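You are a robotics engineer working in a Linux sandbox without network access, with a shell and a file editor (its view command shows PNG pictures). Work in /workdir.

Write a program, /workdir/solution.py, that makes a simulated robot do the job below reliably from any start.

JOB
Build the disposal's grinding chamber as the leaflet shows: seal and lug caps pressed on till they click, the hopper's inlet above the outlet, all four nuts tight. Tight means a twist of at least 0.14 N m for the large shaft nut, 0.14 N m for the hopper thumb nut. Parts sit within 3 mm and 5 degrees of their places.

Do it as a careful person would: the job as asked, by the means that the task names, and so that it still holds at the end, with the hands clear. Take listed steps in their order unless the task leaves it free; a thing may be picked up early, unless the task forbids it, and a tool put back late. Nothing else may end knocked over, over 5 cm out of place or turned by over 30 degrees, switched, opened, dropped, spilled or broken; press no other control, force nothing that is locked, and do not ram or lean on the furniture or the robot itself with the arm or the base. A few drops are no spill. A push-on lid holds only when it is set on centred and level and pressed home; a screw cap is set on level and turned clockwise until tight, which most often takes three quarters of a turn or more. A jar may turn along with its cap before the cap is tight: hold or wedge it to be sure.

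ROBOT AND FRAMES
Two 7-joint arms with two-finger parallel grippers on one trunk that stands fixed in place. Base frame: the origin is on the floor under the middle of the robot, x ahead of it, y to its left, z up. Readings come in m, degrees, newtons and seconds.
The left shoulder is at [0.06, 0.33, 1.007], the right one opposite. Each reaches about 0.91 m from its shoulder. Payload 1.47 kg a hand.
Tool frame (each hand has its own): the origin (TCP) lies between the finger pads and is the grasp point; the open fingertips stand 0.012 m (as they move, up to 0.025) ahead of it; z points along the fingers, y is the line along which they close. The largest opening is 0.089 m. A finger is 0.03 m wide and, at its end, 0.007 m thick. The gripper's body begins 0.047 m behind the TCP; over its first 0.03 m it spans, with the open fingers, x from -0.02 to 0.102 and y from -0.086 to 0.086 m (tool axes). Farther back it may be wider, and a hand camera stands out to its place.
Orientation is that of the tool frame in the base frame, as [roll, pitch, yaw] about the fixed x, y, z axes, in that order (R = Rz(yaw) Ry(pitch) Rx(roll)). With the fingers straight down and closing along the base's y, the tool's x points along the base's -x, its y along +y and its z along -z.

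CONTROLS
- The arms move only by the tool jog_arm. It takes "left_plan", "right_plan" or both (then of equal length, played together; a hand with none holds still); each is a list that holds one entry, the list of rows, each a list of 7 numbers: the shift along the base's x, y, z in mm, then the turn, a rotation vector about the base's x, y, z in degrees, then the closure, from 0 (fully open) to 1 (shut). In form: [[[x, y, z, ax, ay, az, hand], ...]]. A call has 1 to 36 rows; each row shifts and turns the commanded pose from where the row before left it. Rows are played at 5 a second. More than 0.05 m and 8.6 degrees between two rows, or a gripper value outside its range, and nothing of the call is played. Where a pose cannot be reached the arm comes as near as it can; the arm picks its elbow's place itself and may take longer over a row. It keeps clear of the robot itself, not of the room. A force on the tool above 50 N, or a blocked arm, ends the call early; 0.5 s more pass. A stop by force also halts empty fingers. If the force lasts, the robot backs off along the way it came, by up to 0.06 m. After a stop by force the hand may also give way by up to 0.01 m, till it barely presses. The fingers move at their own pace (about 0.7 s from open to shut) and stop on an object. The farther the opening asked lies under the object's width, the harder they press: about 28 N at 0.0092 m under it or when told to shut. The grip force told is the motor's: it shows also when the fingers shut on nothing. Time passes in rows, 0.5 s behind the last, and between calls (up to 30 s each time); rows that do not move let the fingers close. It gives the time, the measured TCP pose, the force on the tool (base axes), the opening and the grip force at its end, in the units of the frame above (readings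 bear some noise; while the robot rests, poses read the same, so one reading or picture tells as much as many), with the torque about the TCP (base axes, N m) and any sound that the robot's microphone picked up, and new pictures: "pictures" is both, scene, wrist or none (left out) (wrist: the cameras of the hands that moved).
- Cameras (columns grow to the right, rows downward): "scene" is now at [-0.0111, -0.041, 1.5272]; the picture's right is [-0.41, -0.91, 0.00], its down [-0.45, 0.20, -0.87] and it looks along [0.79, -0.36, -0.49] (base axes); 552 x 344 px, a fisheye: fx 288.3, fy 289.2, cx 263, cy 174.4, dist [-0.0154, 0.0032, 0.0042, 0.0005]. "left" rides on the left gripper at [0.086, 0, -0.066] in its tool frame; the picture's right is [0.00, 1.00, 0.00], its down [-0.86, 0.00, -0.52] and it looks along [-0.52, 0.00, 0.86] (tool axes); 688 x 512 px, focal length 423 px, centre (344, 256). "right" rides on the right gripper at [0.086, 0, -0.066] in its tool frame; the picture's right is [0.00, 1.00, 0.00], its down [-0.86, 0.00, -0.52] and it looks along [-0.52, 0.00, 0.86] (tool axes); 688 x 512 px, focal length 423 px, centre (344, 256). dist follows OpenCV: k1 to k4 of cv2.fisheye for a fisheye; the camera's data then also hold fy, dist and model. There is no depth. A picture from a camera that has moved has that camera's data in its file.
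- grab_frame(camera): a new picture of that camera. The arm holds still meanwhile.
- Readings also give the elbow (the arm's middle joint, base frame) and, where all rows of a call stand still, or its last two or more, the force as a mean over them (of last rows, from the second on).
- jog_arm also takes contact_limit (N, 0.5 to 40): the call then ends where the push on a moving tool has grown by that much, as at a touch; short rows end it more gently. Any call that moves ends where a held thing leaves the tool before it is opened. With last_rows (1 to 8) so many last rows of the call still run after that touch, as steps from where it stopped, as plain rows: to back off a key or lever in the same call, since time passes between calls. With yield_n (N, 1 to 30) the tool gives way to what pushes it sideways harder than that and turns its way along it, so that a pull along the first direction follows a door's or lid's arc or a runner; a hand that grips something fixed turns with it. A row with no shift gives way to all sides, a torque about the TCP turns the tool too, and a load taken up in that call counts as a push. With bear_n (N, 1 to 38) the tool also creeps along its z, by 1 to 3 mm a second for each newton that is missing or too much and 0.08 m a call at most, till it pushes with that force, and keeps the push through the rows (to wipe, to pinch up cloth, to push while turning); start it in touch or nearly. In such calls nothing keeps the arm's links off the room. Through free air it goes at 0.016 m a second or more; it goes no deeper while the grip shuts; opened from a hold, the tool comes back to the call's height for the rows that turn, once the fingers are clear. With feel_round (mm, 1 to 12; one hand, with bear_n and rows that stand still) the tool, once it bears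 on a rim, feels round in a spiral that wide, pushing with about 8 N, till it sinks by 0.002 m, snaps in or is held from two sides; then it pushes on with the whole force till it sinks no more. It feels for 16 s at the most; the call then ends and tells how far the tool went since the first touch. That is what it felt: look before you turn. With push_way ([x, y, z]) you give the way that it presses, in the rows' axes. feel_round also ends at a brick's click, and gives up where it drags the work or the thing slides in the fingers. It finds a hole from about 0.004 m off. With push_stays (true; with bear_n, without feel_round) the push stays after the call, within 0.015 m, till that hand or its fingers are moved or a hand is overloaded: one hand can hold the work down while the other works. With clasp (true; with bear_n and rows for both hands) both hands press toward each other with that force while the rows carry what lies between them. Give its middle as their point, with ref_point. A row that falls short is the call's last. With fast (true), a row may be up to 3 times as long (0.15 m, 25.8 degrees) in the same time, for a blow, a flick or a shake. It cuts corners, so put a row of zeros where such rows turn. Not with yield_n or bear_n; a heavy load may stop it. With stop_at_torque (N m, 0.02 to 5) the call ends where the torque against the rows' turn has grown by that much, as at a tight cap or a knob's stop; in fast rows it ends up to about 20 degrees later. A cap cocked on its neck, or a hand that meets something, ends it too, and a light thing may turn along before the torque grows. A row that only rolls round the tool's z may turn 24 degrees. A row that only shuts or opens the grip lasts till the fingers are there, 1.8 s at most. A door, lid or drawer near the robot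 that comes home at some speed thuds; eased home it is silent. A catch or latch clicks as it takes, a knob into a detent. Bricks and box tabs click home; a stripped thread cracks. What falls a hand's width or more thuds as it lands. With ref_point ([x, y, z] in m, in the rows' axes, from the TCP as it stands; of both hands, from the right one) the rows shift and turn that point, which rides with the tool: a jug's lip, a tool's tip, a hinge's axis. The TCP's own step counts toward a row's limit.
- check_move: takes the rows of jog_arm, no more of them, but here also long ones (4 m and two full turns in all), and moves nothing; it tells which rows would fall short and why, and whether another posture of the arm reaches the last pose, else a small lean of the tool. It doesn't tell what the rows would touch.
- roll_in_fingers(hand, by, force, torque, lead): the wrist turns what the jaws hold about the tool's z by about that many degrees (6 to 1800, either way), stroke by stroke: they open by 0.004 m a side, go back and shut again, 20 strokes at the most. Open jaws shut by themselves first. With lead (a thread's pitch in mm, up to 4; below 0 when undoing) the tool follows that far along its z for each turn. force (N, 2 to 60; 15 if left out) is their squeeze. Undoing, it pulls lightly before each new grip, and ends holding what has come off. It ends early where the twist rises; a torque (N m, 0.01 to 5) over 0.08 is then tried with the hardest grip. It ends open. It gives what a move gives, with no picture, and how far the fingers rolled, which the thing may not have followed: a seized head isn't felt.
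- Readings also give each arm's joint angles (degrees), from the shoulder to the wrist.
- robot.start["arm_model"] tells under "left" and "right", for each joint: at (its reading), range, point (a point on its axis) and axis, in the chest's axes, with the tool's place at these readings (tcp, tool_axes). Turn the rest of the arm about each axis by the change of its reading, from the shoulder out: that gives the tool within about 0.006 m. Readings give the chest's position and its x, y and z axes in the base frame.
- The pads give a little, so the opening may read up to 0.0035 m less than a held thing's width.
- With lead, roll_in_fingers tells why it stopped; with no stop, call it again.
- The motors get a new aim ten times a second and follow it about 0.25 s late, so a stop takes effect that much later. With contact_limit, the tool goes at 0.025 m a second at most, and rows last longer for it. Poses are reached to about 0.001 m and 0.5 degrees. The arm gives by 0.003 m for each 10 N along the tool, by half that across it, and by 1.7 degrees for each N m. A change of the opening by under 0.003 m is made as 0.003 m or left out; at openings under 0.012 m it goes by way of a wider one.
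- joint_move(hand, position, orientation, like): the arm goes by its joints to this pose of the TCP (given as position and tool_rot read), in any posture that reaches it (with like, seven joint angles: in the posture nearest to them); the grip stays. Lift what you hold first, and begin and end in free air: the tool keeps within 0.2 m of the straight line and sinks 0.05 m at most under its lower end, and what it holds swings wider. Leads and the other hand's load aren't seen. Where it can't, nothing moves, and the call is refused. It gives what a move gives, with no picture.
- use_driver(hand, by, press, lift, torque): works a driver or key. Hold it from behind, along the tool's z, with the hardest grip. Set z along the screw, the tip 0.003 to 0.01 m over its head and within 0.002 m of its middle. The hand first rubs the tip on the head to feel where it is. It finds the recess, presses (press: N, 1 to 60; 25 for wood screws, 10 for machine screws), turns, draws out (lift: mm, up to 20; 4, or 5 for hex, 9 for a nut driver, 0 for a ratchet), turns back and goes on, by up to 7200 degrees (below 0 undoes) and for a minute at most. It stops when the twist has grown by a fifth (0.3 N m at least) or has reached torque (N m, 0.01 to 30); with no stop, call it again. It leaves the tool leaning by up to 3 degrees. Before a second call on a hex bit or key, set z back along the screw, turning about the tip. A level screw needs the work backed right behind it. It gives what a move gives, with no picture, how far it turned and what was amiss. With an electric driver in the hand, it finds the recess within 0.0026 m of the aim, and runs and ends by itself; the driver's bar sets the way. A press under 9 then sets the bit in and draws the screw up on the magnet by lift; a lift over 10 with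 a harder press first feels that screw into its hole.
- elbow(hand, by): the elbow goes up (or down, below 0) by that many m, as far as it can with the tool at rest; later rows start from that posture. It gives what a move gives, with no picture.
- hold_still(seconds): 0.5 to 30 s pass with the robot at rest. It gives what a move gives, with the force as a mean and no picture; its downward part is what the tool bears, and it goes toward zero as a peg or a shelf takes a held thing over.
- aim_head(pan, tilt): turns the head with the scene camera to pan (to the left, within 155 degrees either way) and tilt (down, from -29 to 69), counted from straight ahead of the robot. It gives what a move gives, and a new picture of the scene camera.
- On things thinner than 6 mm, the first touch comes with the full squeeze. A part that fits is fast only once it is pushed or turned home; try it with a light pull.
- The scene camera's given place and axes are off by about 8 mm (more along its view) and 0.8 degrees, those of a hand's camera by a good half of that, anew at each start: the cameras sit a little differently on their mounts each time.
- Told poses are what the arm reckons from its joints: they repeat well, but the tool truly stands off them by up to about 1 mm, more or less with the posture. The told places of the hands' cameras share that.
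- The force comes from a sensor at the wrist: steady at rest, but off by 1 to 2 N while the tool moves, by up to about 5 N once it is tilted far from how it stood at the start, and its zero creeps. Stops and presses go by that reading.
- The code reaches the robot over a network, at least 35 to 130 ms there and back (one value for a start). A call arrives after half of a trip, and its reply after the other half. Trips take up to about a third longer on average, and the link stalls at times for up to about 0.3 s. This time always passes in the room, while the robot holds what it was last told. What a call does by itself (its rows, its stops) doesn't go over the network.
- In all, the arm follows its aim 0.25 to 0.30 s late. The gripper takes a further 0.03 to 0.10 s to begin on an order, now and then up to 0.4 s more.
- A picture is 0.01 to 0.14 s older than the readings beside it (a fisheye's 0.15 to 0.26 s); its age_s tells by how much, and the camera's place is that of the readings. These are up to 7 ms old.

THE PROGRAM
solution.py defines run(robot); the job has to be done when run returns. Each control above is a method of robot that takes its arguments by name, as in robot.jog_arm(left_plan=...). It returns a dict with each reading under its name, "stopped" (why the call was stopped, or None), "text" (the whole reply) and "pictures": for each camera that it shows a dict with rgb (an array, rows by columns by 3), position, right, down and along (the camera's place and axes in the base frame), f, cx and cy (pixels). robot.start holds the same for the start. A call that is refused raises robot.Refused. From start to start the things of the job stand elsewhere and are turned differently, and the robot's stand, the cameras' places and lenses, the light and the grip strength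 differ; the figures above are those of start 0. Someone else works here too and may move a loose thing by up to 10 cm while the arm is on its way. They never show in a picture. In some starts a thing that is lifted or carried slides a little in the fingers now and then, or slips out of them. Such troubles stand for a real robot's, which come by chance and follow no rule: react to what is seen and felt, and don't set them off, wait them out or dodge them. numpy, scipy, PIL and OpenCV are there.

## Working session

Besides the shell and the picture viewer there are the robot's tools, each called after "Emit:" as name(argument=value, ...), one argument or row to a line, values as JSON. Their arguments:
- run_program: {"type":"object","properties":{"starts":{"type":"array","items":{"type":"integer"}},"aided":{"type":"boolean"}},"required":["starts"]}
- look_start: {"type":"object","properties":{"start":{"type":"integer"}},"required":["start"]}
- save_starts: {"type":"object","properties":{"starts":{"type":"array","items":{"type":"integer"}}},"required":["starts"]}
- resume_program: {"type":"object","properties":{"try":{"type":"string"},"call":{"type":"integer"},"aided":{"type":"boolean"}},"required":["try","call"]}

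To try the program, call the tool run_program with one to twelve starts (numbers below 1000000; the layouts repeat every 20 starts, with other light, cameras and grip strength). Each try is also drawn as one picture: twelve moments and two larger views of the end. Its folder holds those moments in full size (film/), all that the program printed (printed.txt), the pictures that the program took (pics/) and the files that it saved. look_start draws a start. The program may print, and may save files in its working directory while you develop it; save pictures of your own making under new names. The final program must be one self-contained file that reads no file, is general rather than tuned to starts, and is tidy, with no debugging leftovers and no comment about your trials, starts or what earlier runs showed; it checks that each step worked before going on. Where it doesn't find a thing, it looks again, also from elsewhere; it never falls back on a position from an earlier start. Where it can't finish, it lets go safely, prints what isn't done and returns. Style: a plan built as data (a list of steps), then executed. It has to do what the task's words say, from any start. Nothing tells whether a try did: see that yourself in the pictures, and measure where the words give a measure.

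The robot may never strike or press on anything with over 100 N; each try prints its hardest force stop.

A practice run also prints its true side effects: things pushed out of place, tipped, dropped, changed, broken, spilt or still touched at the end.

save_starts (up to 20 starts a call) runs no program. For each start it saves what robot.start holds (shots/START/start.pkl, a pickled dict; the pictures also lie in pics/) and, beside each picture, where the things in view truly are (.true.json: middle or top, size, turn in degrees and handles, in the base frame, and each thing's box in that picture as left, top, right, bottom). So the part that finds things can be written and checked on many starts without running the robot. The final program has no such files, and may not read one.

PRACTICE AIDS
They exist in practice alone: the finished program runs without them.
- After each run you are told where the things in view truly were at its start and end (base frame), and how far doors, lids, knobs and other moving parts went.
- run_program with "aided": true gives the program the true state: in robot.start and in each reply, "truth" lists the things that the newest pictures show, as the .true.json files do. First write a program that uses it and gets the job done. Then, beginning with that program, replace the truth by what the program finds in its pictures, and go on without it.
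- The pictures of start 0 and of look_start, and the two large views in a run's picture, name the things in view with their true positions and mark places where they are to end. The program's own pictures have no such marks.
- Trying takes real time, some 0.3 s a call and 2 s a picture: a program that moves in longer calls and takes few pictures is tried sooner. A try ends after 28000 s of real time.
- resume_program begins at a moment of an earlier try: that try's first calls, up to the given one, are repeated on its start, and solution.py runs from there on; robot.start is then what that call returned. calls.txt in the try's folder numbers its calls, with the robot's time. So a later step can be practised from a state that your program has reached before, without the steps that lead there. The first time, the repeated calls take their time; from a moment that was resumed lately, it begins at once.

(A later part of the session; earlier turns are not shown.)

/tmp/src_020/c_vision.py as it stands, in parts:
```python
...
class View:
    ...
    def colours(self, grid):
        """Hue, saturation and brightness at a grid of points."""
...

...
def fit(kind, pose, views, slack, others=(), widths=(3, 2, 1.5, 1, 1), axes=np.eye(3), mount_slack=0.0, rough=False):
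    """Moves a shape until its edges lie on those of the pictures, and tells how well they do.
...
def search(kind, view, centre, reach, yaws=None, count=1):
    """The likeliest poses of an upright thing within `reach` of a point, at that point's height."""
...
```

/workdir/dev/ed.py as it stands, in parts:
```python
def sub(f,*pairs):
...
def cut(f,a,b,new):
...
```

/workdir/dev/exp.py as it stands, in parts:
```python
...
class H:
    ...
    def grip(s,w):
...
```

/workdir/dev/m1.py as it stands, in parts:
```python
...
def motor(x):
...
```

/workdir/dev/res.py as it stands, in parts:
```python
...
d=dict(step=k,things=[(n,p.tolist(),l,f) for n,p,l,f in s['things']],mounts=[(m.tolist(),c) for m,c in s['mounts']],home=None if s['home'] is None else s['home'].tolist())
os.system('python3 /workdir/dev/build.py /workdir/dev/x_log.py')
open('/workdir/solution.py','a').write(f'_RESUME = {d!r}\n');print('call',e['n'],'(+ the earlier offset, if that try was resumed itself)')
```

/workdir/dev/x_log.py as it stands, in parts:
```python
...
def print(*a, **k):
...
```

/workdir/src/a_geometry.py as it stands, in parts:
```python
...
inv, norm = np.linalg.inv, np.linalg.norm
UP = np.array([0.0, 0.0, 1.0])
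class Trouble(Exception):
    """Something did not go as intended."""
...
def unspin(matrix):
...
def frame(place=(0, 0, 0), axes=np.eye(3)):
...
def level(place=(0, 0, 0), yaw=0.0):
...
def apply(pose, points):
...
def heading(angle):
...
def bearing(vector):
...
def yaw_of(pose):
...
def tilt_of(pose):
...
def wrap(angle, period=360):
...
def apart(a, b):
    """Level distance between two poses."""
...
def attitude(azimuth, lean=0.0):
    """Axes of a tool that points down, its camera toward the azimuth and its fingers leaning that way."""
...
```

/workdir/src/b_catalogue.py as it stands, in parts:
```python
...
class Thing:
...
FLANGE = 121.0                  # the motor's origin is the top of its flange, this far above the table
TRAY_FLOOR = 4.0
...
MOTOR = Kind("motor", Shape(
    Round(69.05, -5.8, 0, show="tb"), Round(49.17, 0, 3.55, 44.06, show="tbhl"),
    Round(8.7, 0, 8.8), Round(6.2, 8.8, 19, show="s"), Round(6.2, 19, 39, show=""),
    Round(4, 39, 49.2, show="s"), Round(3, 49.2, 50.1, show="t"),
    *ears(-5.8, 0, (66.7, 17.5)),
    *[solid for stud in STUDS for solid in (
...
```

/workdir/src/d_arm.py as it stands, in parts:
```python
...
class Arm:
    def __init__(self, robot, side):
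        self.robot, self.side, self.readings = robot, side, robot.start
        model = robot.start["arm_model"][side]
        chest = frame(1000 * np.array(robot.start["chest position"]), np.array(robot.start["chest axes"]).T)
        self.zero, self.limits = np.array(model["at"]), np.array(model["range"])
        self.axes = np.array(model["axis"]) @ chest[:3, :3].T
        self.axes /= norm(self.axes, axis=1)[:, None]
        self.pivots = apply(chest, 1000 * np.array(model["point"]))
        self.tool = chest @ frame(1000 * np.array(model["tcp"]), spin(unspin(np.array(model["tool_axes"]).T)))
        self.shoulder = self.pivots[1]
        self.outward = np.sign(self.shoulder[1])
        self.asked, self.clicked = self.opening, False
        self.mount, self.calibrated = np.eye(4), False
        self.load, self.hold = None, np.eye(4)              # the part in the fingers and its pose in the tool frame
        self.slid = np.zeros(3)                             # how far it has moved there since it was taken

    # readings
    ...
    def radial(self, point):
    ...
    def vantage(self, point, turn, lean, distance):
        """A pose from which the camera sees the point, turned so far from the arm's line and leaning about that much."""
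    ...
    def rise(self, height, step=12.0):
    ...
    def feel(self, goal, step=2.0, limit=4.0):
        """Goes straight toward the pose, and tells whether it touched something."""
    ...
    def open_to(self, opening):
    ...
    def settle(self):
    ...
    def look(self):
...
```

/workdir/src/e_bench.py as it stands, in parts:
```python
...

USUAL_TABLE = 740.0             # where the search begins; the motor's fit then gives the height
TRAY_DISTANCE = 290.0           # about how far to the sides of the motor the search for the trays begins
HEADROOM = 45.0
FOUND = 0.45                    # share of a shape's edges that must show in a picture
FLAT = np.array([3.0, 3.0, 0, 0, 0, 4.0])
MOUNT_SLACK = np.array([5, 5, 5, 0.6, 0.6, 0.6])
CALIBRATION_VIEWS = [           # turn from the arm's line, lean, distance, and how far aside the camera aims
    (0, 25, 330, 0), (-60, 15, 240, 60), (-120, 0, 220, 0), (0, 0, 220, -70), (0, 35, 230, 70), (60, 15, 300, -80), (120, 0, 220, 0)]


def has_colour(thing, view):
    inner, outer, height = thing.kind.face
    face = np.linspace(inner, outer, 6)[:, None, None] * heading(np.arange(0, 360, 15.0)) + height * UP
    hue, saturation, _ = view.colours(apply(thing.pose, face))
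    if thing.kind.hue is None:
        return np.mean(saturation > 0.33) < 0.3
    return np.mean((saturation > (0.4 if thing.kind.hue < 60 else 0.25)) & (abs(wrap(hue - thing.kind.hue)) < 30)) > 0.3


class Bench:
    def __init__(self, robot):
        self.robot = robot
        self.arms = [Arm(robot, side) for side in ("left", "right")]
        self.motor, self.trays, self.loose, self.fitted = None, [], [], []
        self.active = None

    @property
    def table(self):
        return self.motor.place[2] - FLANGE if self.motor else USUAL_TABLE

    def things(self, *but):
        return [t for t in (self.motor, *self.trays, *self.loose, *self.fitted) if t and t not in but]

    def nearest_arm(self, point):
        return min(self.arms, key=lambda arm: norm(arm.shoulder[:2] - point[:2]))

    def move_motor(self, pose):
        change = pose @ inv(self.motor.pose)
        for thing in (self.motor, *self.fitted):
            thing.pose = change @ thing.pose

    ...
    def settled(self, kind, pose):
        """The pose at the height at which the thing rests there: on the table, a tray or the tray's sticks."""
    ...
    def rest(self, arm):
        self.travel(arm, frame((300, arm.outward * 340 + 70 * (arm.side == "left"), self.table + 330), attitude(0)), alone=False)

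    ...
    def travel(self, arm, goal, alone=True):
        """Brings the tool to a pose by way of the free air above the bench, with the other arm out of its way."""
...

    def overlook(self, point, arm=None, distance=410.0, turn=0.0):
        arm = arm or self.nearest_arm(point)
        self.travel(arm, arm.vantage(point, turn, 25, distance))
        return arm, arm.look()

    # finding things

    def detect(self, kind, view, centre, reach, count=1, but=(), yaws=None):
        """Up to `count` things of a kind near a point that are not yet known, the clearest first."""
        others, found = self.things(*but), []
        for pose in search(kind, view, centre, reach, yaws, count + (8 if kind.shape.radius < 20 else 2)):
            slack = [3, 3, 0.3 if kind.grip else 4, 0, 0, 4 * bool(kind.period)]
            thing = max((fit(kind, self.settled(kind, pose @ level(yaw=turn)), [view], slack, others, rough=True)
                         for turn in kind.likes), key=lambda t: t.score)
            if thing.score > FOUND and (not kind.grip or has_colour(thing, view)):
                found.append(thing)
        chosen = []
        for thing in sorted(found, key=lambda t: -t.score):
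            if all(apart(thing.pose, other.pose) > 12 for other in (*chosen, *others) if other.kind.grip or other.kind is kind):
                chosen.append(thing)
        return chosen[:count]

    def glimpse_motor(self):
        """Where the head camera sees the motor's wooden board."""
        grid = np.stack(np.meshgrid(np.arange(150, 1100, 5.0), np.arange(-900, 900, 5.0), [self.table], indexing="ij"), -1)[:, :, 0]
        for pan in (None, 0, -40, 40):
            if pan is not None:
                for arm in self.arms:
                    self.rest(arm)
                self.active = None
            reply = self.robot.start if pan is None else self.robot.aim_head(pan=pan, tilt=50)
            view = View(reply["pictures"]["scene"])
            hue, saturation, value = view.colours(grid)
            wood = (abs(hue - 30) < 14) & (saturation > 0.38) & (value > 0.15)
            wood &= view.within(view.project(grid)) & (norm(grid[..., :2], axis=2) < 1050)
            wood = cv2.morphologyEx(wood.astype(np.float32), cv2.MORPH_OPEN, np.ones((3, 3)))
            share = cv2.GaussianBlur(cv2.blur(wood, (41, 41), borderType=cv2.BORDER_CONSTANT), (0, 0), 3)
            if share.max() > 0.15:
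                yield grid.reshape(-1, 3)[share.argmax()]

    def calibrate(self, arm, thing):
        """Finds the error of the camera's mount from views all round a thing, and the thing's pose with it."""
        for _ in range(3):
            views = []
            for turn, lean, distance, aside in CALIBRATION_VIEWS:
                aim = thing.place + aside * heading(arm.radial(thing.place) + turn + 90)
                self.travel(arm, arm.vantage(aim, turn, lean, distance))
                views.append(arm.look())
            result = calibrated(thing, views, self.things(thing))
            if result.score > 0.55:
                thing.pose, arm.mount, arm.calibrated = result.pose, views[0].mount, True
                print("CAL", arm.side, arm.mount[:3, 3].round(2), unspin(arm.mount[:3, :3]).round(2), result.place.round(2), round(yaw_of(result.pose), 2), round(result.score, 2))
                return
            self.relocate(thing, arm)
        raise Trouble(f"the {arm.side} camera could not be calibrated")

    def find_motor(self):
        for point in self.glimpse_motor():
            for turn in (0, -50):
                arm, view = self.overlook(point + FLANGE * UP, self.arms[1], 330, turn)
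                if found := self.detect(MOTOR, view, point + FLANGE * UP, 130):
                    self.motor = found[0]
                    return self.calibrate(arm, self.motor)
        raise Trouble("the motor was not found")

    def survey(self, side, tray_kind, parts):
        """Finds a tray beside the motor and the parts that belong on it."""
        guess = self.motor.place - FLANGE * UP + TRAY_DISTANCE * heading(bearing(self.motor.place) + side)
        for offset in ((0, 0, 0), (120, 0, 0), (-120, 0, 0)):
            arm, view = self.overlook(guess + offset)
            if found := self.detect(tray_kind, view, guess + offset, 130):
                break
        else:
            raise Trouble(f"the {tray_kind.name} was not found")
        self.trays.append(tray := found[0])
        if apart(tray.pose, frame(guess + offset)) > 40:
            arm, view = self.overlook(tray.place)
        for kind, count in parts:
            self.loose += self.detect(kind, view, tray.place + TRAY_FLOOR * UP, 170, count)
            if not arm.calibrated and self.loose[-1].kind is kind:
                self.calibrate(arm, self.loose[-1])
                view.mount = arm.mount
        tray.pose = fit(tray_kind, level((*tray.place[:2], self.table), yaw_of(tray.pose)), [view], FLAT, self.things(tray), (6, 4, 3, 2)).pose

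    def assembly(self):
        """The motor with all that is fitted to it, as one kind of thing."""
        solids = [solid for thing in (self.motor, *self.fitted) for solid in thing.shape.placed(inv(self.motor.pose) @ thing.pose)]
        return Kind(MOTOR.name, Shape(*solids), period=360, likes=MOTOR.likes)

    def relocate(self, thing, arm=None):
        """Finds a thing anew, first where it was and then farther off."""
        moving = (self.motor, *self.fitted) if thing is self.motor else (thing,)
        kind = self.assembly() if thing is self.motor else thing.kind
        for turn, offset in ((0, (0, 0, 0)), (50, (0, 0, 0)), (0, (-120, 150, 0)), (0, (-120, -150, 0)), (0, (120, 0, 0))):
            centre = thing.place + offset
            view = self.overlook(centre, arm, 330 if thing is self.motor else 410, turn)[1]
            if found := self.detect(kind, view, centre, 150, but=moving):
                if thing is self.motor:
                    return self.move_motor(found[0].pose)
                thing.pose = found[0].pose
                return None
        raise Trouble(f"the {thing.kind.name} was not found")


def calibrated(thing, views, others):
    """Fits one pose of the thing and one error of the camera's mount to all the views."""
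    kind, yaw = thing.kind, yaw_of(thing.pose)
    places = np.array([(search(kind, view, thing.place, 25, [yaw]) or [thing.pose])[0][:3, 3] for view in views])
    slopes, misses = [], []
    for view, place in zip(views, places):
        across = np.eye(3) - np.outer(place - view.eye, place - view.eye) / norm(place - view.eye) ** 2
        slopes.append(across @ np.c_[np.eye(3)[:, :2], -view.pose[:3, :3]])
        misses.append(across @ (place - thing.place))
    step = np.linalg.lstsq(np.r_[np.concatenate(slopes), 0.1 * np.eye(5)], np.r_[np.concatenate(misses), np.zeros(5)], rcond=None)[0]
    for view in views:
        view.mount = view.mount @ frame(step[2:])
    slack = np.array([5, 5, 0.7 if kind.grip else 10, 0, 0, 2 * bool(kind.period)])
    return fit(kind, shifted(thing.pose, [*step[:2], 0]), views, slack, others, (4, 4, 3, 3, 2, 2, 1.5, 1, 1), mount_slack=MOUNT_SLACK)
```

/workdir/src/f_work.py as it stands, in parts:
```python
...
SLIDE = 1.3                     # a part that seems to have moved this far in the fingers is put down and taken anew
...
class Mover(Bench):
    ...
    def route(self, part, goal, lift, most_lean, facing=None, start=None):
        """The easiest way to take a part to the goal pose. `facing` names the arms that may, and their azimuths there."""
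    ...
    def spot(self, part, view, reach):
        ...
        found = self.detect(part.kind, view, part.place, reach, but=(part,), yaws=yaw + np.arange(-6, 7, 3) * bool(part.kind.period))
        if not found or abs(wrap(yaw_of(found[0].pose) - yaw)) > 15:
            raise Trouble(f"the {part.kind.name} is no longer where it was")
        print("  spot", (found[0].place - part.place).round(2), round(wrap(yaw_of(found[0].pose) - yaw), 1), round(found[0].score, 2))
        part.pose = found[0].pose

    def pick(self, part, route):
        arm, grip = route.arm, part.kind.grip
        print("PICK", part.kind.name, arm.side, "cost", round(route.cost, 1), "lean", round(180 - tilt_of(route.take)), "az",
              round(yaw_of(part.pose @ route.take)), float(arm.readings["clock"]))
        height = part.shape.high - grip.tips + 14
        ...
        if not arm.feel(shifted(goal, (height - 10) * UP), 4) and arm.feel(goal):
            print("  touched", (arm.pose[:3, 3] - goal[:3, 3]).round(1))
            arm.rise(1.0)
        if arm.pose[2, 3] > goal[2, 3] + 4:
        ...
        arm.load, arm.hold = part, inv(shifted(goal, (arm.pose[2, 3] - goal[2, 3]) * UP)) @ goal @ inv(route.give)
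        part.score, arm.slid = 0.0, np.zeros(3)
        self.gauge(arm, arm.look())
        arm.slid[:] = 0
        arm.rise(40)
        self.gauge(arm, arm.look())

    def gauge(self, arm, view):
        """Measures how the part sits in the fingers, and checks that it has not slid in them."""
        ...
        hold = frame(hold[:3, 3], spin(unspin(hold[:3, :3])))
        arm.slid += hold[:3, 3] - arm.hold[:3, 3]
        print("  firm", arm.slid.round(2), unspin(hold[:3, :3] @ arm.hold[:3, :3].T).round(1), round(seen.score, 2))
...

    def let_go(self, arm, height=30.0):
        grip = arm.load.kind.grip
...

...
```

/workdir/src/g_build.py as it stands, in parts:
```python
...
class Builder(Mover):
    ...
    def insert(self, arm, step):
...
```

```bash
cd /workdir/dev; cat build.py; cat > /tmp/e2.py <<'EOF'
import sys; sys.path.insert(0,'/workdir/dev')
from ed import *
sub('d_arm.py',
'''        self.slid = np.zeros(3)                             # how far it has moved there since it was taken
''','''        self.taken = None                                   # how the part first showed there
''')
cut('e_bench.py','USUAL_TABLE =','class Bench:','''USUAL_TABLE = 740.0             # where the search begins; the motor's fit then gives the height
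TRAY_DISTANCE = 290.0           # about how far to the sides of the motor the search for the trays begins
RESTS = {"left": (300, 410), "right": (300, -340)}
HEADROOM = 45.0
FOUND = 0.45                    # share of a shape's edges that must show in a picture
MOUNT_SLACK = np.array([5, 5, 5, 0.6, 0.6, 0.6])
CALIBRATION_VIEWS = [           # turn from the arm's line, lean, distance, and how far aside the camera aims
    (0, 25, 330, 0), (-60, 15, 240, 60), (-120, 0, 220, 0), (0, 0, 220, -70), (0, 35, 230, 70), (60, 15, 300, -80), (120, 0, 220, 0)]
SURVEY_VIEWS = [                # turn from the arm's line, distance, and how far beyond the tray's middle the camera aims
    (0, 410, 0), (0, 280, -70), (0, 300, 50), (45, 410, 0), (45, 280, -70), (0, 410, -130), (0, 410, 100)]
SEARCH_VIEWS = [                # turn from the arm's line, and how far ahead and inward of the last known place it aims
    (0, 0, 0), (45, 0, 0), (0, -150, 0), (0, 0, 170), (45, -60, -170), (0, 120, 0)]


def has_colour(thing, view):
    inner, outer, height = thing.kind.face
    face = np.linspace(inner, outer, 6)[:, None, None] * heading(np.arange(0, 360, 15.0)) + height * UP
    hue, saturation, _ = view.colours(apply(thing.pose, face))
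    if thing.kind.hue is None:
        return np.mean(saturation > 0.33) < 0.3
    least, share = (0.4, 0.3) if thing.kind.hue < 60 else (0.2, 0.1)    # the trays themselves are of a warm colour
    return np.mean((saturation > least) & (abs(wrap(hue - thing.kind.hue)) < 30)) > share


def resting_slack(kind):
    return [3, 3, 0.3 if kind.grip else 4, 0, 0, 4 * bool(kind.period)]


def sort_out(claims, wanted, known):
    """One thing for each of the wanted kinds, as far as they are found; of two parts in one place the clearer counts."""
    found, wanted = [], list(wanted)
    for thing in sorted(claims, key=lambda claim: -claim.score):
        rivals = [other for other in (*found, *known) if other.kind.grip and thing.kind.grip]
        alone = all(apart(thing.pose, other.pose) > 0.8 * max(thing.shape.radius, other.shape.radius) for other in rivals)
        if alone and thing.score > FOUND and thing.kind in wanted:
            wanted.remove(thing.kind)
            found.append(thing)
    return found


''')
sub('e_bench.py',
'''frame((300, arm.outward * 340 + 70 * (arm.side == "left"), self.table + 330), attitude(0))''','''frame((*RESTS[arm.side], self.table + 330), attitude(0))''',
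'''    def overlook(self, point, arm=None, distance=410.0, turn=0.0):
        arm = arm or self.nearest_arm(point)
        self.travel(arm, arm.vantage(point, turn, 25, distance))
        return arm, arm.look()
''','''    def overlook(self, arm, point, distance=410.0, turn=0.0):
        self.travel(arm, arm.vantage(point, turn, 25, distance))
        return arm.look()
''',
'''round(result.score, 2))
                return''','''round(result.score, 2))  # dbg
                return''')
cut('e_bench.py','    def detect(self','    def glimpse_motor','''    def claims(self, kind, view, centre, reach, others, yaws=None):
        """All that might be a thing of this kind, resting near a point."""
        found = [max((fit(kind, self.settled(kind, pose @ level(yaw=turn)), [view], resting_slack(kind), others, rough=True)
                      for turn in kind.likes), key=lambda thing: thing.score)
                 for pose in search(kind, view, centre, reach, yaws, 14 if kind.shape.radius < 20 else 3)]
        return [thing for thing in found if thing.score > FOUND and (not kind.grip or has_colour(thing, view))]

    def detect(self, kind, view, centre, reach, but=(), yaws=None):
        """The clearest thing of a kind near a point that is not yet known, if there is one."""
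        others = self.things(*but)
        return next(iter(sort_out(self.claims(kind, view, centre, reach, others, yaws), [kind], others)), None)

''')
cut('e_bench.py','    def find_motor(self','    def assembly(self','''    def find_motor(self):
        arm = self.arms[1]
        for point in self.glimpse_motor():
            for turn in (0, -50):
                self.motor = self.detect(MOTOR, self.overlook(arm, point + FLANGE * UP, 330, turn), point + FLANGE * UP, 130)
                if self.motor:
                    return self.calibrate(arm, self.motor)
        raise Trouble("the motor was not found")

    def survey(self, side, tray_kind, kinds):
        """Finds a tray beside the motor and the parts that belong on it."""
        tray = Thing(tray_kind, level(self.motor.place - FLANGE * UP + TRAY_DISTANCE * heading(bearing(self.motor.place) + side)))
        arm = self.nearest_arm(tray.place)
        self.relocate(tray, arm)
        self.trays.append(tray)
        if not arm.calibrated:
            sample = Thing(kinds[0], tray.pose)
            self.relocate(sample, arm)
            self.calibrate(arm, sample)
        views, claims = [], []
        for turn, distance, beyond in SURVEY_VIEWS:
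            view = self.overlook(arm, tray.place + beyond * heading(arm.radial(tray.place)), distance, turn * arm.outward)
            if not views:
                lying = level((*tray.place[:2], self.table), yaw_of(tray.pose))
                tray.pose = fit(tray_kind, lying, [view], [3, 3, 0, 0, 0, 4], self.things(tray), (8, 6, 4, 3, 2)).pose
            views = [*views[-2:], view]
            claims += [t for kind in dict.fromkeys(kinds) for t in self.claims(kind, view, tray.place + TRAY_FLOOR * UP, 220, self.things())]
            found = sort_out([fit(t.kind, t.pose, views, resting_slack(t.kind), self.things(), rough=True) for t in claims], kinds, self.loose)
            print("  SURVEY", len(found), "of", len(kinds), " ".join(f"{t.kind.name.split()[-1]}{t.score:.2f}" for t in found))  # dbg
            if len(found) == len(kinds) and len(views) > 1:
                self.loose += found
                return
        raise Trouble("not all of its parts were found")

''')
cut('e_bench.py','    def relocate(self','def calibrated(','''    def relocate(self, thing, arm=None):
        """Finds a thing anew, first where it was and then farther off."""
        is_motor, place = thing is self.motor, self.settled(thing.kind, thing.pose)[:3, 3]
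        kind, moving = (self.assembly(), (thing, *self.fitted)) if is_motor else (thing.kind, (thing,))
        arm = arm or min(self.arms, key=lambda arm: (not arm.calibrated, norm(arm.shoulder - place)))
        for turn, ahead, inward in SEARCH_VIEWS:
            centre = place + (ahead, -arm.outward * inward, 0)
            view = self.overlook(arm, centre, 330 if is_motor else 410, turn * arm.outward)
            if found := self.detect(kind, view, centre, 150, but=moving):
                if is_motor:
                    self.move_motor(found.pose)
                thing.pose = found.pose
                return
        raise Trouble(f"the {thing.kind.name} was not found")


''')
sub('f_work.py',
'''        if not found or abs(wrap(yaw_of(found[0].pose) - yaw)) > 15:''','''        if not found or abs(wrap(yaw_of(found.pose) - yaw)) > 15:''',
'''        print("  spot", (found[0].place - part.place).round(2), round(wrap(yaw_of(found[0].pose) - yaw), 1), round(found[0].score, 2))
        part.pose = found[0].pose
''','''        print("  spot", (found.place - part.place).round(2), round(wrap(yaw_of(found.pose) - yaw), 1), round(found.score, 2))  # dbg
        part.pose = found.pose
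''',
'''round(180 - tilt_of(route.take)), "az",
              round(yaw_of(part.pose @ route.take)), float(arm.readings["clock"]))''','''round(180 - tilt_of(route.take)), "az", round(yaw_of(part.pose @ route.take)), float(arm.readings["clock"]))  # dbg''',
'''goal[:3, 3]).round(1))
            arm.rise(1.0)''','''goal[:3, 3]).round(1))  # dbg
            arm.rise(1.0)''',
'''goal[:3, 3]).round(1))
        if not (arm.grips''','''goal[:3, 3]).round(1))  # dbg
        if not (arm.grips''',
'''        part.score, arm.slid = 0.0, np.zeros(3)
        self.gauge(arm, arm.look())
        arm.slid[:] = 0
''','''        arm.taken = None
        self.gauge(arm, arm.look())
''')
cut('f_work.py','        arm.slid += hold','    def let_go','''        arm.taken = arm.taken or Thing(part.kind, hold, seen.score)
        print("  firm", (hold[:3, 3] - arm.taken.place).round(1), round(norm(unspin(hold[:3, :3] @ arm.hold[:3, :3].T)), 1), round(seen.score, 2))  # dbg
        if seen.score < max(0.35, 0.7 * arm.taken.score) or norm(hold[:3, 3] - arm.taken.place) > SLIDE:
            raise Trouble(f"the {part.kind.name} has slid in the fingers")
        part.pose, arm.hold = arm.pose @ hold, hold

    def take_hold(self, arm, tool, grip):
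        """Shuts the fingers on something that is on the motor."""
        if arm.feel(tool, 3):
            raise Trouble("the fingers are in touch too early")
        arm.open_to(grip.width - grip.squeeze)
        arm.settle()
        if not arm.grips:
            raise Trouble("there is nothing between the fingers")

''')
EOF
python3 /tmp/e2.py
```

```text
import sys,glob
src=''.join(open(f).read() for f in sorted(glob.glob('/workdir/src/[a-z]_*.py')))
for f in sys.argv[1:]: src+='\n'+open(f).read()
open('/workdir/solution.py','w').write(src.rstrip()+'\n')
```

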